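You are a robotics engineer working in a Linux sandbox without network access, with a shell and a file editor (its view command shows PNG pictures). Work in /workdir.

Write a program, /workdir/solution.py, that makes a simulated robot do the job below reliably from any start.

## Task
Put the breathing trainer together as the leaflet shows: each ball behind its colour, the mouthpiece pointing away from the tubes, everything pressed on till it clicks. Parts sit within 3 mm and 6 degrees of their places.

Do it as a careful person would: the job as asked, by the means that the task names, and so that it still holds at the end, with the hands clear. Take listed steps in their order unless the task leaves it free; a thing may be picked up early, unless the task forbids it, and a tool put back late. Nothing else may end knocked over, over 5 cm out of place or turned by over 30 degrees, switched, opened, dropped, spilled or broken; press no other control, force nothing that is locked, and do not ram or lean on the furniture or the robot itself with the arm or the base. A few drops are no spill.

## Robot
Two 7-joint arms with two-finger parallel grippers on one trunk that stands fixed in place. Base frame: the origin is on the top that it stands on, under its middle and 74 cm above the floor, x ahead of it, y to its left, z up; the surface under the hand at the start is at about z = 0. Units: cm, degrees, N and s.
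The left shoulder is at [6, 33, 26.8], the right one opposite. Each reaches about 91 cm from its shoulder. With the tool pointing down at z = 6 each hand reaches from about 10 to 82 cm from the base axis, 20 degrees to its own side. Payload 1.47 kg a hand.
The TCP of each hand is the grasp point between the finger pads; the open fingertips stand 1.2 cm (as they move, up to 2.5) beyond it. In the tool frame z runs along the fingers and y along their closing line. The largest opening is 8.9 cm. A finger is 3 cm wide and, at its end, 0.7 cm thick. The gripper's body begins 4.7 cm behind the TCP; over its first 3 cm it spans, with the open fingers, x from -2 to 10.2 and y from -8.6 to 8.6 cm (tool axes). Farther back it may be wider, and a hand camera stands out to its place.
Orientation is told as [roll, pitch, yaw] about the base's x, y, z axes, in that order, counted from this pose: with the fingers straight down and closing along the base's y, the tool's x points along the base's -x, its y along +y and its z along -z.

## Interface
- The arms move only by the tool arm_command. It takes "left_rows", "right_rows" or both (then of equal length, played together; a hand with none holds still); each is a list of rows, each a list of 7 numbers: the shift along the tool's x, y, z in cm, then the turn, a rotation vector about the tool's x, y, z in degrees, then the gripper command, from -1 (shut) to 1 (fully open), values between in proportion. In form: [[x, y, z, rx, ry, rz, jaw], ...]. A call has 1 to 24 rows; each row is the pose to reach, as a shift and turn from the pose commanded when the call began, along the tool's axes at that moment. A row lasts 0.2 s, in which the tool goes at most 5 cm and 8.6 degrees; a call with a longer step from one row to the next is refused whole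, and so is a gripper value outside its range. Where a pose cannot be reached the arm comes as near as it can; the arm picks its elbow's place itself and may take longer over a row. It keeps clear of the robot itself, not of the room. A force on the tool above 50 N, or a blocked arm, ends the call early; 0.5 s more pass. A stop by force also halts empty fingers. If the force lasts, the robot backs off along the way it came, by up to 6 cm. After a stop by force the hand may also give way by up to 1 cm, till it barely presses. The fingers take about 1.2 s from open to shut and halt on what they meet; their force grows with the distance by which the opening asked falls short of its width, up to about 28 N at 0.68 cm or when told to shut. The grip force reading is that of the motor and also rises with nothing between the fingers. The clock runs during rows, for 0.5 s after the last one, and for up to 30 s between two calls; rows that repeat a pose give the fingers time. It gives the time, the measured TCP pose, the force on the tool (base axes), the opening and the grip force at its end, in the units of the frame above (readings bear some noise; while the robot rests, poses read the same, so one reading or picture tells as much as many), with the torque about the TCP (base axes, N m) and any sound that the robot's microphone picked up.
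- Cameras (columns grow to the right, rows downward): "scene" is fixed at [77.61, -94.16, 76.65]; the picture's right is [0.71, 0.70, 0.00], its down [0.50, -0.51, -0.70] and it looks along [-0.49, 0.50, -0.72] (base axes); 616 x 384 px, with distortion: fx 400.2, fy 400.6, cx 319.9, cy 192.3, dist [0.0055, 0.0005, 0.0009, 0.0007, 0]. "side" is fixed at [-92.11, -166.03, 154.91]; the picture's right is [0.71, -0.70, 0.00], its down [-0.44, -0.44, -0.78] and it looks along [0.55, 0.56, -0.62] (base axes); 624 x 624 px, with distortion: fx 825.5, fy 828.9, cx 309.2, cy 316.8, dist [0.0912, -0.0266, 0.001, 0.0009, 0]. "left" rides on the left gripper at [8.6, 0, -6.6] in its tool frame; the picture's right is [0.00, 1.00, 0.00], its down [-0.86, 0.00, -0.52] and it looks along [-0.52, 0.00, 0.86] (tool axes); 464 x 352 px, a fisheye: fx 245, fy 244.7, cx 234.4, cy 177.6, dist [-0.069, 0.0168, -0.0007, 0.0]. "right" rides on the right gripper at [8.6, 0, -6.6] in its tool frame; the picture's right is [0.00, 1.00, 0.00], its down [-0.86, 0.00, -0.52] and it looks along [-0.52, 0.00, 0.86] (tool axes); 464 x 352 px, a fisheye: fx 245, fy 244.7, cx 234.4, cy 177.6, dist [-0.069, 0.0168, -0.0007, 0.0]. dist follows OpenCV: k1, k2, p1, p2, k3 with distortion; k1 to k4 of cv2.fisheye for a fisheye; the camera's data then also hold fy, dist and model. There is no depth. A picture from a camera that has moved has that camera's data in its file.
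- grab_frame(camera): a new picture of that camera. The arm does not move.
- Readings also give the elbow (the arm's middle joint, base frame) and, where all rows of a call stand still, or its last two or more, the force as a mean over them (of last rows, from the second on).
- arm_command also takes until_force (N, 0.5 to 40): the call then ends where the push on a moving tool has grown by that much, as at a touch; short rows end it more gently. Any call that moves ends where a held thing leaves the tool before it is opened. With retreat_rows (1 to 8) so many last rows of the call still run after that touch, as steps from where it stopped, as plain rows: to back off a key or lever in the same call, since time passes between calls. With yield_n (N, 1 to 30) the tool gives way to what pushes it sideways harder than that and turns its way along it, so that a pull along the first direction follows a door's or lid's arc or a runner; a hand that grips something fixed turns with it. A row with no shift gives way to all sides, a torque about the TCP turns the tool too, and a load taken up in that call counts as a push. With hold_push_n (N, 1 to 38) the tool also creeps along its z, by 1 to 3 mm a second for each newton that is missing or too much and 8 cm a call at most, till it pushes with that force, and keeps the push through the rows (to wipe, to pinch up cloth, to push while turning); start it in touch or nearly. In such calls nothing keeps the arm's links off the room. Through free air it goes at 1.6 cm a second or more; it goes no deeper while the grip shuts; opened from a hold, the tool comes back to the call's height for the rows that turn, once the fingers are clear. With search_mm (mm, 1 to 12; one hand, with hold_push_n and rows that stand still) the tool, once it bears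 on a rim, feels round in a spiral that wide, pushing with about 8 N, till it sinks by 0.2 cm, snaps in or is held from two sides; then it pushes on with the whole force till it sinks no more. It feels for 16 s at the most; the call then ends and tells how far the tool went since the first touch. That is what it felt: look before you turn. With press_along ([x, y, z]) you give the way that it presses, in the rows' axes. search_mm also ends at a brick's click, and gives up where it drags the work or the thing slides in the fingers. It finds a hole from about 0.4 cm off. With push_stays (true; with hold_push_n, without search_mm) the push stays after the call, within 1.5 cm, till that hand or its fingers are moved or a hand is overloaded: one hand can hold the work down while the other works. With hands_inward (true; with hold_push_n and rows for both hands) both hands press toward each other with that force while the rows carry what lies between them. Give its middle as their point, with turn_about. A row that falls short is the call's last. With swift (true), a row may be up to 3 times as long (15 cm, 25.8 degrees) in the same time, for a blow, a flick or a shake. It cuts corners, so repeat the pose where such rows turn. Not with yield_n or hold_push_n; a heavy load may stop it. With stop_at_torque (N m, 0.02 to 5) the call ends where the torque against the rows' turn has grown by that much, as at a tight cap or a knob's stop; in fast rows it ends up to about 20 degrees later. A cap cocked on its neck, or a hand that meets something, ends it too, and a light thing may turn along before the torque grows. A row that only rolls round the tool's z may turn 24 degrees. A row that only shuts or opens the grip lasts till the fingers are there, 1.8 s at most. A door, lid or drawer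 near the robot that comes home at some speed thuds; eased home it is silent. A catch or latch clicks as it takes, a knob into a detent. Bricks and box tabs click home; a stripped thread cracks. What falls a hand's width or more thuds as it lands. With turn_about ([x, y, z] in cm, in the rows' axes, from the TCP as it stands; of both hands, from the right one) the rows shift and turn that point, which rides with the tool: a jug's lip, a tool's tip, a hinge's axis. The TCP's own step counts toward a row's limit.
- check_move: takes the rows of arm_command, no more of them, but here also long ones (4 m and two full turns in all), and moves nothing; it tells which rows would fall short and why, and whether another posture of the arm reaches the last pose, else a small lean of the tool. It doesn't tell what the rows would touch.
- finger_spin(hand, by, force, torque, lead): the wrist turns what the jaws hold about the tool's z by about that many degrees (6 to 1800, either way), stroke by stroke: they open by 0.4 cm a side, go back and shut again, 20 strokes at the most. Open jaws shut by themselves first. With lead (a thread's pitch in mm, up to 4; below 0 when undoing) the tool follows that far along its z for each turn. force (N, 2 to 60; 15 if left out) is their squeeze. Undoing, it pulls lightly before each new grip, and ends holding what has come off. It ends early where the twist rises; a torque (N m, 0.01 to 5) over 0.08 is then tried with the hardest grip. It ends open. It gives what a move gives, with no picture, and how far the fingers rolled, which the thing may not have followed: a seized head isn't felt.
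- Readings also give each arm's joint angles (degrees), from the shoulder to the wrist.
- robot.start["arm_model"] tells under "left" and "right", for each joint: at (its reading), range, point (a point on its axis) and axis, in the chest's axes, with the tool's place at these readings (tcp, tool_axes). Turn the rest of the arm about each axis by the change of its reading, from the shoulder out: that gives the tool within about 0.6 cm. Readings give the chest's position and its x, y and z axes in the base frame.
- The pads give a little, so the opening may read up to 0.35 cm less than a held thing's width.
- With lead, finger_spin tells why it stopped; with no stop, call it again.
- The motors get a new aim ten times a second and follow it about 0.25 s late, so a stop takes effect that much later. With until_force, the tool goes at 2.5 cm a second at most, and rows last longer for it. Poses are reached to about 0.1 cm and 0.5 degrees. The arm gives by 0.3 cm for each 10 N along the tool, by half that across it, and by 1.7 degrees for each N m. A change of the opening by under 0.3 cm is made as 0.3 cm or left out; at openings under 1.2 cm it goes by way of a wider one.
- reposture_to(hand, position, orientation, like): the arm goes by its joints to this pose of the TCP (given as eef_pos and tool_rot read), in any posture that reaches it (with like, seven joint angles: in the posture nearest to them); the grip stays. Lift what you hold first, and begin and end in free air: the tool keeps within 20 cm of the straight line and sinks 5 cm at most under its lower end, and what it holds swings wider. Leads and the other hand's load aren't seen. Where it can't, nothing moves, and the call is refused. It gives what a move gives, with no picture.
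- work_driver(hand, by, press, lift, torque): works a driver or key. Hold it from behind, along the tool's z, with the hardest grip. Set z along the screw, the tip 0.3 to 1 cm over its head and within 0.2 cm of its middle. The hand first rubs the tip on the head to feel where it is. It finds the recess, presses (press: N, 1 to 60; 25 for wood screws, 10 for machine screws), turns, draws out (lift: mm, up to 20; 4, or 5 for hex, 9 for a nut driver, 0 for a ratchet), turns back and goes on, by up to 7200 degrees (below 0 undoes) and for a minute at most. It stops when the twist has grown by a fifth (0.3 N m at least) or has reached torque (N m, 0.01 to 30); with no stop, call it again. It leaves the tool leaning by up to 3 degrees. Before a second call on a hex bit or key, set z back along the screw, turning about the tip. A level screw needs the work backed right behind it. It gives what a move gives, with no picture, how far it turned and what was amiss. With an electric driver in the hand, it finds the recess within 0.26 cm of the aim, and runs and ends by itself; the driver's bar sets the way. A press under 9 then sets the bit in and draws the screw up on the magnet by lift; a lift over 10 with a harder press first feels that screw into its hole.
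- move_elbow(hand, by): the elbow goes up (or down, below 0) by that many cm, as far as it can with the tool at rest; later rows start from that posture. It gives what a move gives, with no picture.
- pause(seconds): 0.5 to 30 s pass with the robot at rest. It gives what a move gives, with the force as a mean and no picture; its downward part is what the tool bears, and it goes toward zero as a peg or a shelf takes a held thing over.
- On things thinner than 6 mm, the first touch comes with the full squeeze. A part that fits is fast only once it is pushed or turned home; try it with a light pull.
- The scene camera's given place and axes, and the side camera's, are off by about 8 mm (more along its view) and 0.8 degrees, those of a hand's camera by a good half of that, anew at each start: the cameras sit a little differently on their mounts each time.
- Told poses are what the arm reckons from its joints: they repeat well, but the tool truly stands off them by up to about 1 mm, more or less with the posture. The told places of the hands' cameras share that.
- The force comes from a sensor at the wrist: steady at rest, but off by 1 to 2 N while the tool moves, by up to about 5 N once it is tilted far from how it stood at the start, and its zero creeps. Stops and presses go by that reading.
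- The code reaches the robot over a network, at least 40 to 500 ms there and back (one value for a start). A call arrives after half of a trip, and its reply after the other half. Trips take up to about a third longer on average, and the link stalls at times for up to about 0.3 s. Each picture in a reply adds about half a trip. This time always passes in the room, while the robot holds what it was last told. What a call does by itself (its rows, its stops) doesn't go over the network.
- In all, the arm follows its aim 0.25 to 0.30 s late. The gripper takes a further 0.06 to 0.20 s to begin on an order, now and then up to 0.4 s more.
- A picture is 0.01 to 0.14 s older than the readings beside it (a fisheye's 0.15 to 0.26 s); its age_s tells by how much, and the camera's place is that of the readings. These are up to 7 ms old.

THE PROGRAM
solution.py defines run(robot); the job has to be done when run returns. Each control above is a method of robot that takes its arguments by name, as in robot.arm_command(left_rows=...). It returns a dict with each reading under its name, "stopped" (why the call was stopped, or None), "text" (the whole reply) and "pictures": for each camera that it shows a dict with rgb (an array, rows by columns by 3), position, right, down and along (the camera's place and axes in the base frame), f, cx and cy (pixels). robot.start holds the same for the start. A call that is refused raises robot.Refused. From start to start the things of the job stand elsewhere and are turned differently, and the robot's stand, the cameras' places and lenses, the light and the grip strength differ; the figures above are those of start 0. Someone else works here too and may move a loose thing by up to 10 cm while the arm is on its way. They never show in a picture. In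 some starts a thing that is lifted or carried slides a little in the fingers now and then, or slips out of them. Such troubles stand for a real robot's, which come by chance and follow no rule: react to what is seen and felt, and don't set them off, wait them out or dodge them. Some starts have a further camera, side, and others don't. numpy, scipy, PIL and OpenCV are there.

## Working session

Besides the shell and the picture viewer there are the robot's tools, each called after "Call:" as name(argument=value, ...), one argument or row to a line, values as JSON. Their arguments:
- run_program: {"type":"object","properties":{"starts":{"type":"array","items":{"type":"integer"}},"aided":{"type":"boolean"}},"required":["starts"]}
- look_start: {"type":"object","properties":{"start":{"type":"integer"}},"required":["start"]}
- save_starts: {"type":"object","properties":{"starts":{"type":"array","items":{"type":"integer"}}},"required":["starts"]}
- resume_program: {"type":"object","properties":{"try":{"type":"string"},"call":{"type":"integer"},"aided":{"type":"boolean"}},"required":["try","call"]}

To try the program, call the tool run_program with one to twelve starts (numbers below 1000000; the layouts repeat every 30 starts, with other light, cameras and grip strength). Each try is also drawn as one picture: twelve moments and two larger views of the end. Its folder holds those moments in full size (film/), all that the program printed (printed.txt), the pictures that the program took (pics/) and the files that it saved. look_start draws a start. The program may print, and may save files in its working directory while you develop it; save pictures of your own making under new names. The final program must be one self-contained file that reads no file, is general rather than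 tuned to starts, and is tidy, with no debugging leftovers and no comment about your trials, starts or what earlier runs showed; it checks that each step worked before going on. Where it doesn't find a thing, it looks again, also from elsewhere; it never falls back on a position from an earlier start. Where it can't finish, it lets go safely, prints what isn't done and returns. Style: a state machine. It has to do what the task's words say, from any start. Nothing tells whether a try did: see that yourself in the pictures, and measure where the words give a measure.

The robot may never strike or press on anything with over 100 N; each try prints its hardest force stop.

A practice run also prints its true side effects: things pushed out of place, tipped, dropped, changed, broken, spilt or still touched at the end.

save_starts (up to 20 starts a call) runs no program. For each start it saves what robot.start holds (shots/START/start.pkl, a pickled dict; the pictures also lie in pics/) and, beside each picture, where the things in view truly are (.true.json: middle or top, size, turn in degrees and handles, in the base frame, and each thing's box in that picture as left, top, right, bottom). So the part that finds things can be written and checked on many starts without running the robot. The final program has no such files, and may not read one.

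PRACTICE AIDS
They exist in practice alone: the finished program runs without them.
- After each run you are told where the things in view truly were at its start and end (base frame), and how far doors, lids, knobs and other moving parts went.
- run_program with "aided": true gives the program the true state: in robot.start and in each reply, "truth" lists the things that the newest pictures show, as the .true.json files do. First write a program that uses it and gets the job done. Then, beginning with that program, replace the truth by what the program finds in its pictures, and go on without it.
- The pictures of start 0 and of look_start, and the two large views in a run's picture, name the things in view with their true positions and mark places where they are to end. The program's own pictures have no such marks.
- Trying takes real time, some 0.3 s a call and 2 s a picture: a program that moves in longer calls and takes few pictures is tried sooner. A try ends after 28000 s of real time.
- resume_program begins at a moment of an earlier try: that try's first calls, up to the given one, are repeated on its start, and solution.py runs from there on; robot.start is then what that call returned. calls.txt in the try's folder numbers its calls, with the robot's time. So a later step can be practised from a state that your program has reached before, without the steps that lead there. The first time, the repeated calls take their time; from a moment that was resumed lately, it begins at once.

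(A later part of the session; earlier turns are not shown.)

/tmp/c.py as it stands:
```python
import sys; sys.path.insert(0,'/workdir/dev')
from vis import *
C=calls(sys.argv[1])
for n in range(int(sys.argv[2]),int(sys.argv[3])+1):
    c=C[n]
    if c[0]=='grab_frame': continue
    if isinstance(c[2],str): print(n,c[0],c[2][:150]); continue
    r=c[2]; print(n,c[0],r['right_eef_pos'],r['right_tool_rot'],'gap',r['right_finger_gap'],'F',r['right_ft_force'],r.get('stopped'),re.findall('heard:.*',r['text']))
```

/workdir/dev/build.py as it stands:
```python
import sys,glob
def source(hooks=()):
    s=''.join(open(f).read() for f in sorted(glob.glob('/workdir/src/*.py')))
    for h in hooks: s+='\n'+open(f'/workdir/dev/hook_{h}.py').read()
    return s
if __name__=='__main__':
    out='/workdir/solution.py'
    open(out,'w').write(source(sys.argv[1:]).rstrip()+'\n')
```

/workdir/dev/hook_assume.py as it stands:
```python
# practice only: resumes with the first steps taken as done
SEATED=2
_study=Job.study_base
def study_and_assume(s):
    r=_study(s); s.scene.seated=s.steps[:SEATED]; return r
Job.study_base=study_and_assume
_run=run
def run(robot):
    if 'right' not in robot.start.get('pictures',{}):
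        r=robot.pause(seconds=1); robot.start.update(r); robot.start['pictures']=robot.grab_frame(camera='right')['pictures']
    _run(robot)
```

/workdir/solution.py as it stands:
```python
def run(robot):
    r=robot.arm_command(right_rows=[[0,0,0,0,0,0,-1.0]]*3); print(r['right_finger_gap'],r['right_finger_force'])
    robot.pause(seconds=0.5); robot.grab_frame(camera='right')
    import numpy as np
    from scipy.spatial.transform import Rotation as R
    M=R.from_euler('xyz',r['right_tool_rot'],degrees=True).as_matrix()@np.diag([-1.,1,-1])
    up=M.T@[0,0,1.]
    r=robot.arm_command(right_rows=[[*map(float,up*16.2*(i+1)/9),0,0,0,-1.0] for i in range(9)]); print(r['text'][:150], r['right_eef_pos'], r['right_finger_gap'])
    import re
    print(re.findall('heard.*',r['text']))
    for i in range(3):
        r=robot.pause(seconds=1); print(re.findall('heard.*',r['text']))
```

Call:
resume_program(
  try="051_start280",
  call=326,
)

```text
start 280: the program ran to its end; ended at 493 s after 7 calls; force stops 0; side effects: breath mouth on the floor; picture: runs/052_start280/film.png
truly, at the start (base frame, cm): trainer base middle [36.4, -42.7, 6.9], turned 14.0 degrees; red ball middle [18.7, -28.0, 1.7], turned -175.0 degrees; yellow ball middle [17.8, -16.0, 1.7], turned -175.0 degrees; green ball middle [18.3, -22.0, 1.7], turned -175.0 degrees; clear tube middle [25.8, -15.4, 6.4], turned -175.0 degrees; clear tube middle [26.2, -21.4, 6.4], turned -175.0 degrees; clear tube middle [26.7, -27.4, 6.4], turned -175.0 degrees; trainer cover middle [35.8, -64.9, 0.9], turned -112.0 degrees; air filter middle [21.7, -43.4, 1.9], turned -31.0 degrees; mouthpiece middle [27.2, -65.8, 1.6], turned -77.0 degrees; blue lead middle [38.5, -0.3, 0.2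]; red lead middle [38.4, 8.7, 0.2]; blue plug middle [23.7, -2.6, 0.6], turned -90.0 degrees; blue plug middle [23.7, 2.0, 0.6], turned -90.0 degrees; red plug middle [23.7, 6.4, 0.6], turned -90.0 degrees; lead chart middle [59.1, 26.0, 8.9], turned -90.0 degrees
truly, at the end (base frame, cm): trainer base middle [36.5, -42.7, 6.9], turned 14.0 degrees; red ball middle [31.1, -41.6, 2.7], turned 49.0 degrees; yellow ball middle [34.8, -40.7, 2.7], turned 33.0 degrees; green ball middle [38.4, -39.7, 2.7], turned 165.0 degrees; clear tube middle [38.5, -39.7, 7.4], turned 142.0 degrees; clear tube middle [34.8, -40.6, 7.4], turned 104.0 degrees; clear tube middle [31.1, -41.5, 7.4], turned -167.0 degrees; trainer cover middle [35.9, -40.4, 13.4], turned 14.0 degrees; air filter middle [41.8, -44.5, 3.5], turned 12.0 degrees; mouthpiece middle [35.5, -85.3, -72.8], turned 84.0 degrees; filter holder middle [27.0, -54.0, 0.5], turned -90.0 degrees
4.52 27.2
t: 488.1
left_eef_pos: [-32.92, 47.08, 46.0]
left_tool_rot: [-0.1, 0.0, -20.0]
left_ft_force: [-0.3, 0.0, -0.1]
left_torque: [-0.01, -0.05, 0.0]
left_ [17.79, -69.85, 18.05] 1.64
[]
['heard: thud, thud']
[]
[]
```

```bash
cd /workdir; cat > /tmp/exp.py <<'E'
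import sys
J,D=sys.argv[1],sys.argv[2]
open('/workdir/solution.py','w').write('''
import numpy as np,re
from scipy.spatial.transform import Rotation as R
def run(robot):
    J=%s; D=%s
    r=robot.arm_command(right_rows=[[D,0,0,0,0,0,J]]*8); print(r['right_finger_gap'],r['right_finger_force'])
    M=R.from_euler('xyz',r['right_tool_rot'],degrees=True).as_matrix()@np.diag([-1.,1,-1])
    up=M.T@[0,0,1.]
    r=robot.arm_command(right_rows=[[*map(float,up*16.2*(i+1)/9),0,0,0,J] for i in range(9)]); print(r['stopped'], r['right_eef_pos'], r['right_finger_gap'],r['right_finger_force'],re.findall('heard.*',r['text']))
    for i in range(4):
        p=robot.grab_frame(camera='scene'); print([t for t in p.get('truth',[]) if 'mouth' in str(t)[:60]] and [(t.get('middle'),) for t in p['truth'] if 'mouth' in str(t)[:60]], re.findall('heard.*',p['text']))
    for i in range(3):
        r=robot.pause(seconds=1); print(re.findall('heard.*',r['text']))
'''%(J,D))
E
python3 /tmp/exp.py "4.4/8.9*2-1" 0
```

```text
(no output)
```

Call:
resume_program(
  try="051_start280",
  call=326,
  aided=true,
)

```text
start 280: the program ran to its end; ended at 493 s after 9 calls; force stops 0; side effects: breath mouth is still touched; picture: runs/053_start280/film.png
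truly, at the start (base frame, cm): trainer base middle [36.4, -42.7, 6.9], turned 14.0 degrees; red ball middle [18.7, -28.0, 1.7], turned -175.0 degrees; yellow ball middle [17.8, -16.0, 1.7], turned -175.0 degrees; green ball middle [18.3, -22.0, 1.7], turned -175.0 degrees; clear tube middle [25.8, -15.4, 6.4], turned -175.0 degrees; clear tube middle [26.2, -21.4, 6.4], turned -175.0 degrees; clear tube middle [26.7, -27.4, 6.4], turned -175.0 degrees; trainer cover middle [35.8, -64.9, 0.9], turned -112.0 degrees; air filter middle [21.7, -43.4, 1.9], turned -31.0 degrees; mouthpiece middle [27.2, -65.8, 1.6], turned -77.0 degrees; blue lead middle [38.5, -0.3, 0.2]; red lead middle [38.4, 8.7, 0.2]; blue plug middle [23.7, -2.6, 0.6], turned -90.0 degrees; blue plug middle [23.7, 2.0, 0.6], turned -90.0 degrees; red plug middle [23.7, 6.4, 0.6], turned -90.0 degrees; lead chart middle [59.1, 26.0, 8.9], turned -90.0 degrees
truly, at the end (base frame, cm): trainer base middle [36.5, -42.7, 6.9], turned 14.0 degrees; red ball middle [31.1, -41.6, 2.7], turned 49.0 degrees; yellow ball middle [34.8, -40.7, 2.7], turned 33.0 degrees; green ball middle [38.4, -39.7, 2.7], turned 165.0 degrees; clear tube middle [38.5, -39.7, 7.4], turned 142.0 degrees; clear tube middle [34.8, -40.6, 7.4], turned 104.0 degrees; clear tube middle [31.1, -41.5, 7.4], turned -167.0 degrees; trainer cover middle [35.9, -40.4, 13.4], turned 14.0 degrees; air filter middle [41.8, -44.5, 3.5], turned 12.0 degrees; mouthpiece middle [16.4, -71.0, 17.4], turned 42.0 degrees; filter holder middle [27.0, -54.0, 0.5], turned -90.0 degrees
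4.56 27.4
None [17.77, -69.92, 19.01] 4.56 26.9 []
[(None,)] []
[(None,)] []
[(None,)] []
[(None,)] []
[]
[]
[]
```

```bash
cd /workdir; cat > /tmp/exp.py <<'E'
import sys
J,D=sys.argv[1],sys.argv[2]
open('/workdir/solution.py','w').write('''
import numpy as np,re
from scipy.spatial.transform import Rotation as R
def run(robot):
    J=%s; D=%s
    r=robot.arm_command(right_rows=[[D,0,0,0,0,0,J]]*8); print(r['right_finger_gap'],r['right_finger_force'])
    M=R.from_euler('xyz',r['right_tool_rot'],degrees=True).as_matrix()@np.diag([-1.,1,-1])
    for way in ([0,0,16.2],[10,0,0],[-10,0,0]):
        up=M.T@way
        r=robot.arm_command(right_rows=[[*map(float,up*(i+1)/9),0,0,0,J] for i in range(9)]); print(r['stopped'], r['right_eef_pos'], r['right_finger_gap'],r['right_finger_force'],re.findall('heard.*',r['text']))
        if r['stopped']: break
    for i in range(4):
        r=robot.pause(seconds=0.5); print(re.findall('heard.*',r['text']),end='')
'''%(J,D))
E
python3 /tmp/exp.py "4.4/8.9*2-1" 0
```

```text
(no output)
```

Call:
resume_program(
  try="051_start280",
  call=326,
)

```text
start 280: the program ran to its end; ended at 497 s after 8 calls; force stops 0; side effects: breath mouth is still touched; picture: runs/054_start280/film.png
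truly, at the start (base frame, cm): trainer base middle [36.4, -42.7, 6.9], turned 14.0 degrees; red ball middle [18.7, -28.0, 1.7], turned -175.0 degrees; yellow ball middle [17.8, -16.0, 1.7], turned -175.0 degrees; green ball middle [18.3, -22.0, 1.7], turned -175.0 degrees; clear tube middle [25.8, -15.4, 6.4], turned -175.0 degrees; clear tube middle [26.2, -21.4, 6.4], turned -175.0 degrees; clear tube middle [26.7, -27.4, 6.4], turned -175.0 degrees; trainer cover middle [35.8, -64.9, 0.9], turned -112.0 degrees; air filter middle [21.7, -43.4, 1.9], turned -31.0 degrees; mouthpiece middle [27.2, -65.8, 1.6], turned -77.0 degrees; blue lead middle [38.5, -0.3, 0.2]; red lead middle [38.4, 8.7, 0.2]; blue plug middle [23.7, -2.6, 0.6], turned -90.0 degrees; blue plug middle [23.7, 2.0, 0.6], turned -90.0 degrees; red plug middle [23.7, 6.4, 0.6], turned -90.0 degrees; lead chart middle [59.1, 26.0, 8.9], turned -90.0 degrees
truly, at the end (base frame, cm): trainer base middle [36.5, -42.7, 6.9], turned 14.0 degrees; red ball middle [31.1, -41.6, 2.7], turned 49.0 degrees; yellow ball middle [34.8, -40.7, 2.7], turned 33.0 degrees; green ball middle [38.4, -39.7, 2.7], turned 165.0 degrees; clear tube middle [38.5, -39.7, 7.4], turned 142.0 degrees; clear tube middle [34.8, -40.6, 7.4], turned 104.0 degrees; clear tube middle [31.1, -41.5, 7.4], turned -167.0 degrees; trainer cover middle [35.9, -40.4, 13.4], turned 14.0 degrees; air filter middle [41.8, -44.5, 3.5], turned 12.0 degrees; mouthpiece middle [16.4, -71.0, 17.4], turned 42.0 degrees; filter holder middle [27.0, -54.0, 0.5], turned -90.0 degrees
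4.56 27.4
None [17.77, -69.92, 19.01] 4.56 26.9 []
None [27.74, -69.9, 18.99] 4.56 27.5 []
None [17.77, -69.91, 19.03] 4.56 26.6 []
[][][][]
```

```bash
cd /workdir
sed -i 's/^SEATED=.*/SEATED=0/' dev/hook_assume.py; python3 dev/build.py log assume; grep -n "slipped" -B8 runs/050_start275/log.txt | cut -c1-150 | head -20
```

```text
19-   plan ('tube', True, 'lean 11>11 cost 1.3', '[19.19 1.57 0.65]', '[13.42 -19.76 1.65]')
20-PICK call 41 t None cpu 30
21-   track tube True 0.76/37 at [19.12 1.62 6.40]
22-   track tube True 0.86/56 0.81/93 0.80/93 at [19.15 1.61 6.40]
23-   closed 2.76 27.7 [0.1, -0.1, 0.2]
24-   hold0 0.92/68 0.86 bias [-0.00 0.01 -0.13 0.32 -0.45 -0.06] at [19.12 1.48 6.36]
25-CARRY call 54 t 104.0 cpu 30
26-   hold same 0.90 at [19.17 1.48 21.74] n 56
27:   !! Trouble the part slipped out of the fingers | call 57 tool [13.60 -19.40 26.77] gap 0.0 stopped (right hand): the held thing left the tool; t
```

Call:
resume_program(
  try="050_start275",
  call=57,
)

```text
start 275: the program ran to its end; ended at 1216 s after 673 calls; force stops 0; side effects: none; picture: runs/055_start275/film.png
truly, at the start (base frame, cm): trainer base middle [16.9, -15.5, 6.9], turned 76.0 degrees; red ball middle [11.2, 2.4, 1.7], turned 175.0 degrees; yellow ball middle [12.2, 14.4, 1.7], turned 175.0 degrees; green ball middle [11.7, 8.4, 1.7], turned 175.0 degrees; clear tube middle [20.2, 13.7, 6.4], turned 175.0 degrees; clear tube middle [19.7, 7.7, 6.4], turned 175.0 degrees; clear tube middle [19.1, 1.7, 6.4], turned 175.0 degrees; trainer cover middle [38.4, -10.9, 0.9], turned 78.0 degrees; air filter middle [28.9, -28.1, 1.9], turned -111.0 degrees; mouthpiece middle [11.9, -41.1, 1.2], turned 112.0 degrees; leaflet middle [54.6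, -15.5, 13.3], turned -91.0 degrees; blue lead middle [33.5, 24.7, 0.2]; peg drainer middle [15.7, 8.1, 1.0], turned -95.0 degrees; filter holder middle [22.0, -29.0, 0.5], turned -90.0 degrees; blue plug middle [18.7, 22.4, 0.6], turned -90.0 degrees; red lead middle [33.4, 33.7, 0.2]
truly, at the end (base frame, cm): trainer base middle [24.3, -9.1, 6.9], turned 28.0 degrees; red ball middle [18.9, -9.3, 2.7], turned 114.0 degrees; yellow ball middle [22.2, -7.4, 2.7], turned -66.0 degrees; green ball middle [25.6, -5.8, 2.7], turned 176.0 degrees; clear tube middle [22.2, -7.5, 7.4], turned 136.0 degrees; clear tube middle [18.9, -9.3, 7.4], turned -137.0 degrees; clear tube middle [25.6, -5.7, 7.4], turned 106.0 degrees; trainer cover middle [23.2, -7.0, 13.4], turned 28.0 degrees; air filter middle [30.0, -9.5, 3.5], turned -173.0 degrees; mouthpiece middle [30.5, -10.4, 6.0], turned 29.0 degrees; filter holder middle [22.0, -29.0, 0.5], turned -90.0 degrees; leaflet middle [54.6, -15.5, 13.3], turned -91.0 degrees; peg drainer middle [15.6, 8.0, 1.0], turned -95.0 degrees; blue plug middle [18.7, 22.4, 0.6], turned -90.0 degrees; blue lead middle [33.5, 24.7, 0.2]; blue plug middle [18.7, 27.0, 0.6], turned -90.0 degrees
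align: the hand met something on its way
pick: the tube is not where it was
pick: the tube is not where it was
pick: the tube is not where it was
pick: the tube is not where it was
pick: the tube is not where it was
pick: the tube is not where it was
pick: the tube is not where it was
pick: the tube has shifted
pick: the tube is not where it was
All steps are made.
```

```bash
cd /workdir; grep -v "^   \(hold\|sink\|closed\|probe\|bear\)" runs/055_start275/log.txt | grep -v "^RECOVER\|^CHOOSE" | sed -n 8,135p | cut -c1-140
```

```text
   spot filter 6 views [0.53 0.51 0.51 0.49 0.26]  ['at [28.88 -28.21 1.92]']
   spot mouthpiece 6 views [0.88 0.87 0.57 0.56 0.56]  ['at [12.01 -41.08 1.27]']
   spot red ball 6 views [0.92 0.90 0.90 0.81 0.50]  ['at [10.96 2.48 1.05]']
   spot yellow ball 6 views [0.87 0.85 0.85 0.85 0.31]  ['at [12.35 14.41 1.70]']
   spot green ball 6 views [0.77 0.74 0.72 0.72 0.26]  ['at [11.79 8.47 1.70]']
   lens [0.29 -0.22 0.33 0.07 0.09 -0.10] [1.03 1.02 0.96] at [16.95 -15.58 6.85] ['red ball', 'yellow ball', 'green ball']
FIND call 36 t None cpu 17
   spot tube 2 views [1.00 1.00 1.00 1.00 1.00]  ['at [19.69 7.55 6.40]', 'at [20.25 13.54 6.40]', 'at [30.32 21.18 6.40]']
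   plan ('tube', True, 'lean 11>11 cost 1.3', '[19.69 7.55 0.65]', '[13.42 -19.75 1.65]')
PICK call 42 t None cpu 23
   track tube True 0.70/37 at [19.67 7.56 6.40]
   track tube True 0.82/56 0.77/93 0.77/93 at [19.69 7.57 6.40]
CARRY call 55 t 209.1 cpu 23
ALIGN call 58 t 213.7 cpu 23
   track base True 0.96/109 0.96/109 at [17.04 -15.65 6.85]
   !! Trouble the hand met something on its way | call 61 tool [13.48 -19.76 15.90] gap 2.81 stopped in row 7 (right hand): the force on the
CARRY call 62 t 222.2 cpu 24
ALIGN call 65 t 224.8 cpu 24
   track base True 0.82/138 0.82/138 at [17.03 -15.67 6.85]
   track base True 0.93/184 0.92/322 0.92/322 at [17.02 -15.65 6.85]
FEEL call 70 t None cpu 24
PRESS_ON call 88 t 253.2 cpu 24
   plan ('tube', True, 'lean 11>11 cost 1.0', '[20.25 13.54 0.65]', '[14.43 -16.13 1.65]')
PICK call 91 t 258.9 cpu 30
   track tube True 0.73/37 at [20.24 13.45 6.40]
   track tube True 0.84/57 0.78/93 0.80/94 at [20.23 13.52 6.40]
CARRY call 104 t 284.7 cpu 30
ALIGN call 107 t 288.0 cpu 30
   track base True 0.92/161 0.92/161 at [16.97 -15.62 6.85]
   track base True 0.86/147 0.90/308 0.90/308 at [16.96 -15.60 6.85]
FEEL call 112 t None cpu 30
PRESS_ON call 115 t 302.1 cpu 30
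   plan ('tube', True, 'lean 0>0 cost 0.7', '[30.32 21.18 0.65]', '[15.31 -12.39 1.65]')
PICK call 118 t 307.5 cpu 37
   track tube False 0.14/36 at [30.32 21.18 6.40]
   !! Trouble the tube is not where it was | call 122 tool [30.35 21.23 26.77] gap 4.44 None None
FIND call 122 t None cpu 37
   spot tube 2 views [0.77 0.66 0.36 0.36 0.33]  []
   spot tube 2 views [1.00 1.00 1.00 1.00 1.00]  ['at [30.31 21.17 6.40]']
   plan ('tube', True, 'lean 0>0 cost 0.7', '[30.31 21.17 0.65]', '[15.31 -12.39 1.65]')
PICK call 134 t None cpu 46
   track tube False 0.14/36 at [30.31 21.17 6.40]
   !! Trouble the tube is not where it was | call 138 tool [30.32 21.18 26.78] gap 4.44 None None
FIND call 138 t None cpu 46
   spot tube 2 views [0.80 0.78 0.51 0.48 0.46]  ['at [38.91 19.30 6.40]']
   plan ('tube', True, 'lean 0>0 cost 0.7', '[38.91 19.30 0.65]', '[15.31 -12.39 1.65]')
PICK call 144 t None cpu 54
   track tube False 0.00/36 at [38.91 19.30 6.40]
   !! Trouble the tube is not where it was | call 148 tool [38.86 19.37 26.82] gap 4.44 None None
FIND call 148 t None cpu 54
   spot tube 2 views [1.00 1.00 1.00 1.00 0.99]  []
   spot tube 6 views [0.96 0.96 0.91 0.88 0.88]  []
   spot tube 1 views [0.54 0.53 0.17 0.17 0.16]  ['at [41.10 27.57 6.40]']
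   plan ('tube', True, 'lean 11>11 cost 1.2', '[41.10 27.57 0.65]', '[15.31 -12.39 1.65]')
PICK call 176 t None cpu 65
   track tube False 0.15/39 at [41.10 27.57 6.40]
   !! Trouble the tube is not where it was | call 180 tool [41.01 27.53 26.78] gap 4.44 None None
FIND call 180 t None cpu 65
   spot tube 1 views [0.43 0.43 0.30 0.26 0.21]  ['at [41.41 21.49 6.40]']
   plan ('tube', True, 'lean 0>0 cost 0.7', '[41.41 21.49 0.65]', '[15.31 -12.39 1.65]')
PICK call 183 t None cpu 72
   track tube False 0.17/36 at [41.41 21.49 6.40]
   !! Trouble the tube is not where it was | call 187 tool [41.42 21.51 26.79] gap 4.44 None None
FIND call 187 t None cpu 72
   spot tube 1 views [0.87 0.38 0.30 0.19 0.18]  []
   spot tube 1 views [1.00 1.00 1.00 0.98 0.22]  []
   spot tube 1 views [1.00 0.32 0.31 0.31 0.28]  []
   spot tube 1 views [1.00 0.98 0.98 0.54 0.20]  []
   spot tube 1 views [1.00 1.00 1.00 0.27 0.25]  []
   spot tube 1 views [1.00 0.24 0.14 0.14 0.12]  []
   spot tube 1 views [1.00 0.79 0.62 0.53 0.53]  ['at [47.07 -17.42 6.40]']
   plan ('tube', True, 'lean 0>0 cost 2.7', '[47.07 -17.42 0.65]', '[15.31 -12.39 1.65]')
PICK call 209 t None cpu 76
   track tube False 0.22/36 at [47.07 -17.42 6.40]
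   !! Trouble the tube is not where it was | call 213 tool [47.04 -17.41 26.81] gap 4.44 None None
FIND call 213 t None cpu 76
   spot tube 1 views [0.86 0.82 0.76 0.76 0.51]  ['at [22.55 -25.63 5.75]']
   plan ('tube', True, 'lean 11>11 cost 1.5', '[22.55 -25.63 0.00]', '[15.31 -12.39 1.65]')
PICK call 216 t None cpu 82
   track tube False 0.05/37 at [22.55 -25.63 5.75]
   !! Trouble the tube is not where it was | call 220 tool [22.58 -25.63 26.75] gap 4.44 None None
FIND call 220 t None cpu 82
   spot tube 1 views [0.32 0.25 0.23 0.14 0.13]  []
   spot tube 1 views [0.58 0.25 0.19 0.18 0.16]  []
   spot tube 1 views [0.98 0.86 0.77 0.30 0.27]  ['at [14.99 -24.96 2.25]']
VERIFY call 229 t None cpu 83
   spot tube 3 views [0.40 0.24 0.21 0.20 0.19]  []
   study tube True 3 views [0.62 0.59 0.59 0.57 0.55]  at [14.76 -25.04 2.00]
   plan ('base', False, 'lean 0>0 cost 0.2', '[16.96 -15.60 0.00]', '[24.00 -9.00 0.00]')
PICK call 238 t None cpu 96
   track base True 1.00/134 1.00/127 at [16.92 -15.59 6.85]
   track base True 1.00/136 0.99/263 0.99/263 at [16.90 -15.60 6.85]
CARRY call 251 t 543.0 cpu 96
SET_DOWN call 254 t 545.7 cpu 96
   plan ('tube', False, 'lean 31>54 cost 12.5', '[13.20 -30.56 1.50]', '[36.00 -39.00 0.00]')
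PICK call 263 t 557.3 cpu 106
   track tube True 0.43/132 at [14.47 -24.14 2.00]
   !! Trouble the tube has shifted | call 267 tool [15.02 -24.03 19.59] gap 4.37 None None
   plan ('tube', False, 'lean 31>54 cost 15.5', '[13.30 -29.75 1.50]', '[36.00 -39.00 0.00]')
PICK call 267 t None cpu 116
   track tube True 0.45/132 at [14.48 -24.14 2.00]
   track tube True 0.39/175 0.69/302 0.70/302 at [14.35 -24.20 1.35]
CARRY call 280 t 601.7 cpu 116
SET_DOWN call 283 t 607.7 cpu 117
   plan ('tube', True, 'lean 0>0 cost 0.5', '[36.00 -39.00 0.00]', '[25.14 -5.57 1.65]')
PICK call 292 t 622.5 cpu 125
   track tube False 0.09/35 at [36.00 -39.00 5.75]
   !! Trouble the tube is not where it was | call 296 tool [36.03 -38.98 26.74] gap 4.44 None None
FIND call 296 t None cpu 125
   spot tube 2 views [0.74 0.73 0.69 0.66 0.65]  ['at [39.39 -34.42 1.35]']
VERIFY call 302 t None cpu 126
   spot tube 3 views [0.70 0.66 0.63 0.62 0.20]  ['at [39.34 -34.39 1.35]']
   study tube True 3 views [0.83 0.82 0.82 0.81 0.80]  at [39.34 -34.38 1.35]
   plan ('tube', False, 'lean 31>59 cost 13.7', '[36.02 -39.08 1.39]', '[36.00 -42.00 0.00]')
PICK call 311 t None cpu 137
   track tube True 0.47/130 at [39.44 -34.41 1.35]
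   track tube True 0.55/177 0.65/309 0.65/307 at [39.35 -34.37 1.35]
CARRY call 325 t 691.1 cpu 138
SET_DOWN call 329 t 697.4 cpu 138
   plan ('tube', True, 'lean 0>0 cost 0.5', '[36.00 -42.00 0.00]', '[25.14 -5.57 1.65]')
PICK call 338 t 713.5 cpu 146
   track tube True 0.66/35 at [36.16 -42.08 5.75]
   track tube True 0.86/57 0.77/92 0.77/92 at [36.14 -42.06 5.75]
CARRY call 351 t 742.1 cpu 146
ALIGN call 354 t 745.5 cpu 146
   track base True 0.99/142 1.00/142 at [24.26 -8.94 6.85]
   track base True 0.93/144 0.98/284 0.98/284 at [24.24 -8.96 6.85]
FEEL call 359 t None cpu 147
```

```bash
cd /workdir; grep -n "come loose" -B12 runs/050_start270/log.txt | cut -c1-170 | head -40; grep -n "come loose" -B9 runs/050_start273/log.txt | cut -c1-170; grep -c "come loose" runs/04*/log.txt runs/05*/log.txt | grep -v ":0"
```

```text
149-ALIGN call 270 t 410.9 cpu 57
150-   hold same 0.99 at [27.56 -47.06 16.96] n 272
151-   track base True 0.99/75 0.99/75 at [25.92 -48.66 6.85]
152-   hold same 0.99 at [27.62 -47.05 15.47] n 275
153-   track base True 0.99/77 0.97/152 0.97/152 at [25.96 -48.67 6.85]
154-FEEL call 275 t None cpu 58
155-   bear 0 short [0.06 -0.05 0.60] cop [-1.10 -0.50] F [-1.7, 1.4, 5.8]  n 278
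156-   hold same 0.98 at [27.60 -47.07 14.51] n 281
157-   bear 0 short [0.03 0.02 0.58] cop [-1.23 0.09] F [-1.3, -0.1, 5.1]  n 284
158-   hold same 0.99 at [27.54 -46.98 14.49] n 287
159-   !! POP | call 291
160-   bear 0 short [-0.02 -0.10 0.61] cop [-0.64 -0.17] F [-1.2, 0.0, 5.4]  n 292
161:   !! Trouble a part has come loose | call 292 tool [27.48 -46.92 15.84] gap 4.0 None [-1.2, 0.0, 5.4]
--
188-   track base True 0.99/75 0.99/75 at [26.00 -48.68 6.85]
189-   hold same 0.98 at [27.71 -47.07 15.49] n 347
190-   track base True 0.93/78 0.96/153 0.96/153 at [26.01 -48.69 6.85]
191-FEEL call 347 t None cpu 60
192-   bear 0 short [0.09 -0.05 0.62] cop [-0.67 -0.77] F [-1.3, 0.1, 5.1]  n 351
193-   hold same 0.97 at [27.70 -47.10 14.53] n 354
194-   bear 0 short [-0.03 0.08 0.47] cop [0.88 -0.13] F [-3.4, 2.4, 5.5]  n 359
195-   hold same 0.97 at [27.62 -47.04 14.57] n 362
196-   bear 0 short [-0.06 -0.09 0.59] cop [0.98 -0.36] F [-4.6, 3.0, 9.2]  n 366
197-   hold same 0.98 at [27.55 -47.14 14.43] n 369
198-   !! POP | call 375
199-   bear 0 short [0.19 -0.02 0.54] cop [4.23 -3.85] F [-2.1, 0.6, 5.0]  n 376
200:   !! Trouble a part has come loose | call 376 tool [27.77 -46.88 15.73] gap 4.0 None [-2.1, 0.6, 5.0]
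152-   hold same 1.00 at [24.18 -47.62 14.48] n 263
153-   bear 0 short [0.07 -0.07 0.61] cop [0.45 0.31] F [-1.2, 0.0, 5.7]  n 266
154-   hold same 1.00 at [24.18 -47.59 14.47] n 269
155-   bear 0 short [0.02 0.02 0.51] cop [0.49 0.00] F [-4.5, 3.7, 9.3]  n 273
156-   hold same 0.99 at [24.09 -47.49 14.38] n 276
157-   bear 0 short [-0.02 -0.08 0.60] cop [1.65 -1.10] F [-4.1, 3.2, 9.5]  n 281
158-   !! POP | call 282
159-   hold same 0.99 at [24.05 -47.63 14.35] n 284
160-   bear 0 short [-0.10 0.10 0.15] cop [-0.07 -1.11] F [-5.1, 1.6, 7.2]  n 289
161:   !! Trouble a part has come loose | call 289 tool [23.92 -47.32 15.35] gap 3.99 None [-5.1, 1.6, 7.2]
runs/044_start244/log.txt:1
runs/048_start265/log.txt:1
runs/050_start270/log.txt:2
runs/050_start273/log.txt:1
```

```bash
cd /workdir; python3 /tmp/c.py 050_start270 275 292 | cut -c1-170; echo; python3 /tmp/c.py 050_start273 276 289 | cut -c1-170; sed -n 161,186p runs/050_start270/log.txt | grep -v "hold\|track" | cut -c1-150; sed -n 200,240p runs/050_start270/log.txt | grep -v "hold\|track" | cut -c1-150
```

```text
276 arm_command [27.52, -46.83, 16.66] [0.1, 0.0, 138.2] gap 4.0 F [-0.3, 0.0, -1.1] None []
277 arm_command [27.52, -46.84, 15.84] [0.1, 0.0, 138.2] gap 4.0 F [0.1, -0.1, -0.7] stopped in row 12 (right hand): the force on the tool changed by as much as was asked
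278 arm_command [27.56, -46.87, 15.83] [0.1, 0.0, 138.2] gap 4.0 F [-1.7, 1.4, 5.8] None []
279 arm_command [27.48, -46.81, 16.29] [0.1, 0.0, 138.3] gap 4.0 F [0.0, -0.3, -1.1] None []
280 pause [27.48, -46.83, 16.3] [0.1, 0.0, 138.2] gap 4.0 F [-0.1, -0.4, -1.3] None []
282 arm_command [27.47, -46.83, 16.28] [-0.4, 0.1, 138.2] gap 4.0 F [-0.2, 0.0, -1.0] None []
283 arm_command [27.48, -46.8, 15.81] [-0.4, 0.2, 138.2] gap 4.0 F [-0.3, 0.1, 0.0] stopped in row 9 (right hand): the force on the tool changed by as much as was asked; 
284 arm_command [27.5, -46.81, 15.81] [-0.4, 0.2, 138.2] gap 4.0 F [-1.3, -0.1, 5.1] None []
285 arm_command [27.37, -46.73, 16.27] [-0.4, 0.0, 138.2] gap 4.0 F [0.1, 0.0, -1.2] None []
286 pause [27.39, -46.74, 16.28] [-0.4, 0.1, 138.2] gap 4.0 F [0.1, 0.1, -1.0] None []
288 arm_command [27.48, -46.82, 16.28] [0.1, 0.0, 138.7] gap 4.0 F [-0.3, 0.0, -1.2] None []
289 arm_command [27.4, -46.86, 16.26] [0.1, 0.0, 138.7] gap 4.0 F [-0.1, -0.2, -1.5] None []
290 arm_command [27.43, -46.9, 15.84] [0.1, 0.0, 138.7] gap 4.0 F [-0.1, 0.5, -0.3] stopped in row 9 (right hand): the force on the tool changed by as much as was asked; 
291 arm_command [27.47, -46.92, 15.84] [0.1, 0.0, 138.7] gap 4.0 F [-1.4, 1.2, 4.3] None ['heard: pop']
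292 arm_command [27.48, -46.92, 15.84] [0.1, 0.0, 138.7] gap 4.0 F [-1.2, 0.0, 5.4] None []

277 arm_command [23.97, -47.4, 16.18] [0.1, 0.0, 144.3] gap 3.99 F [-0.2, 0.2, -0.3] None []
278 arm_command [23.88, -47.46, 16.25] [0.1, 0.0, 144.3] gap 3.99 F [-0.2, 0.2, -0.4] None []
279 arm_command [23.96, -47.5, 15.82] [0.1, 0.1, 144.3] gap 3.99 F [-0.6, 0.6, 1.0] stopped in row 10 (right hand): the force on the tool changed by as much as was asked;
280 arm_command [23.95, -47.47, 15.8] [0.2, 0.3, 144.2] gap 3.99 F [-1.5, 0.4, 3.8] None []
281 arm_command [23.98, -47.49, 15.8] [0.1, 0.2, 144.3] gap 3.99 F [-4.1, 3.2, 9.5] None []
282 arm_command [23.85, -47.45, 16.12] [0.2, -0.1, 144.3] gap 3.99 F [-0.1, 0.2, -0.4] None ['heard: pop']
283 pause [23.87, -47.47, 16.15] [0.1, 0.0, 144.3] gap 3.99 F [0.0, 0.2, -0.3] None []
285 arm_command [23.97, -47.37, 16.27] [0.2, 0.0, 144.3] gap 3.99 F [-0.1, 0.2, -0.6] None []
286 arm_command [23.99, -47.37, 15.76] [0.1, -0.1, 144.3] gap 3.99 F [-1.0, 0.9, 0.0] stopped in row 8 (right hand): the force on the tool changed by as much as was asked
287 arm_command [24.01, -47.38, 15.64] [0.2, 0.3, 144.2] gap 3.99 F [-1.7, 0.6, 3.6] None []
288 arm_command [23.89, -47.32, 15.37] [0.1, -0.2, 144.1] gap 3.99 F [-1.7, 0.6, 0.6] None []
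289 arm_command [23.92, -47.32, 15.35] [0.2, -0.2, 144.1] gap 3.99 F [-5.1, 1.6, 7.2] None []
   !! Trouble a part has come loose | call 292 tool [27.48 -46.92 15.84] gap 4.0 None [-1.2, 0.0, 5.4]
RECOVER call 292 t 433.2 cpu 58
CHOOSE call 293 t 434.3 cpu 58
CARRY call 293 t 434.3 cpu 58
SET_DOWN call 296 t 439.5 cpu 58
CHOOSE call 305 t 455.9 cpu 58
REFASTEN call 305 t 455.9 cpu 58
   sink True [1.65 30.00] short [23.90 -43.74 15.55] F [-1.0, 0.7, 1.3] ['heard: snap'] n 311
   sink True [1.65 30.00] short [26.80 -46.17 15.57] F [-0.8, 0.4, 1.0] [] n 318
   sink True [1.65 30.00] short [29.90 -48.94 15.59] F [-0.2, 0.1, -0.8] [] n 325
CHOOSE call 326 t 512.3 cpu 59
   plan ('cover', True, 'lean 0>0 cost 1.3', '[9.00 -63.00 0.00]', '[27.57 -46.93 12.50]')
PICK call 326 t 512.3 cpu 60
   closed 4.0 27.7 [0.2, -0.1, -0.5]
CARRY call 339 t 537.1 cpu 60
ALIGN call 342 t 542.2 cpu 60
   !! Trouble a part has come loose | call 376 tool [27.77 -46.88 15.73] gap 4.0 None [-2.1, 0.6, 5.0]
RECOVER call 376 t 576.2 cpu 61
CHOOSE call 377 t 577.2 cpu 61
CARRY call 377 t 577.2 cpu 61
SET_DOWN call 380 t 582.4 cpu 61
CHOOSE call 389 t 598.5 cpu 61
REFASTEN call 389 t 598.5 cpu 61
   sink True [1.65 30.00] short [24.00 -43.73 15.55] F [-1.0, 1.4, 1.5] ['heard: snap'] n 395
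   sink True [1.65 30.00] short [26.86 -46.18 15.56] F [-0.9, 0.9, 0.7] [] n 402
   sink True [1.65 30.00] short [29.85 -48.97 15.54] F [-0.4, 0.5, 0.1] [] n 409
CHOOSE call 410 t 652.5 cpu 62
   plan ('cover', True, 'lean 0>0 cost 1.3', '[9.00 -63.00 0.00]', '[27.68 -46.94 12.50]')
PICK call 410 t 652.5 cpu 63
   closed 4.0 27.5 [-0.3, 0.0, -1.4]
CARRY call 423 t 673.7 cpu 63
ALIGN call 426 t 678.8 cpu 63
FEEL call 431 t None cpu 63
   bear 0 short [0.05 -0.00 0.60] cop [1.55 -2.07] F [-2.7, 1.2, 5.3]  n 435
   bear 0 short [0.03 0.08 0.15] cop [-0.33 -1.73] F [-2.4, 6.3, 7.6]  n 443
PRESS_ON call 443 t 696.5 cpu 63
   sink True [0.30 18.40] short [-0.06 0.08 0.05] F [-0.9, 1.3, -2.7] ['heard: snap'] n 444
CHOOSE call 446 t 701.9 cpu 63
   plan ('filter', True, 'lean 22>22 cost 3.0', '[19.57 -65.58 0.00]', '[27.60 -54.12 1.55]')
PICK call 446 t 701.9 cpu 65
```

```bash
cd /workdir; cat > dev/feelstats.py <<'E'
import glob,re,collections,numpy as np,sys
S=collections.defaultdict(list)
for f in sorted(glob.glob('/workdir/runs/0*/log.txt')):
    run=f.split('/')[-2]; n=int(run[:3])
    if n<int(sys.argv[1]): continue
    kind=None; cur=None
    for l in open(f):
        m=re.match(r"   plan \('([a-z ]+)', (\w+)",l)
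        if m: kind=m[1]
        if l.startswith('FEEL'): cur=[]; S[kind].append((run,cur))
        m=re.match(r"   bear (\d) short \[(.*?)\]",l)
        if m and cur is not None: cur.append(np.array(m[2].split(),float))
for k,v in S.items():
    print(k,len(v),sorted(collections.Counter(len(c) for _,c in v).items()))
for run,c in S['cover']:
    if len(c)>2: print(run,' | '.join('%.2f %.2f %.2f'%tuple(x) for x in c))
E
python3 dev/feelstats.py 41
```

```text
tube 236 [(1, 183), (2, 32), (3, 13), (4, 3), (5, 4), (10, 1)]
cover 86 [(1, 65), (2, 8), (3, 5), (4, 3), (5, 5)]
filter 78 [(1, 71), (2, 6), (3, 1)]
mouthpiece 78 [(1, 69), (2, 7), (3, 1), (5, 1)]
041_start210 0.06 -0.02 0.48 | 0.01 -0.00 0.43 | -0.03 0.05 0.35 | 0.01 -0.16 0.54 | -0.01 -0.08 0.49
041_start213 0.08 -0.04 0.63 | -0.09 -0.02 0.51 | 0.00 -0.00 0.55 | -0.04 0.03 0.48 | -0.06 0.05 0.50
041_start213 0.06 -0.12 0.64 | -0.04 -0.09 0.54 | 0.04 0.04 0.61 | -0.12 -0.01 0.18
041_start219 0.03 0.11 0.44 | 0.01 0.10 0.36 | 0.03 0.06 0.42 | -0.01 0.03 0.38 | -0.02 0.01 0.38
042_start222 0.01 -0.07 0.52 | 0.01 0.04 0.50 | -0.11 0.00 0.14
043_start236 0.06 -0.04 0.49 | -0.01 -0.03 0.49 | -0.08 0.05 0.17
045_start257 0.11 -0.00 0.60 | -0.04 -0.02 0.52 | 0.04 0.06 0.47 | -0.02 0.10 0.14
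045_start261 0.01 0.01 0.44 | 0.01 -0.02 0.40 | -0.07 0.05 0.10
048_start265 0.12 -0.10 0.60 | 0.02 -0.03 0.55 | 0.04 0.03 0.56
050_start270 0.06 -0.05 0.60 | 0.03 0.02 0.58 | -0.02 -0.10 0.61
050_start270 0.09 -0.05 0.62 | -0.03 0.08 0.47 | -0.06 -0.09 0.59 | 0.19 -0.02 0.54
050_start273 0.13 -0.08 0.59 | 0.07 -0.07 0.61 | 0.02 0.02 0.51 | -0.02 -0.08 0.60 | -0.10 0.10 0.15
050_start273 0.06 -0.06 0.61 | 0.10 -0.03 0.61 | 0.00 0.08 0.50 | -0.06 0.01 0.49 | -0.15 0.13 0.14
```

```bash
cd /workdir; python3 dev/build.py log; cp -r src src_v55
```

```text
(no output)
```

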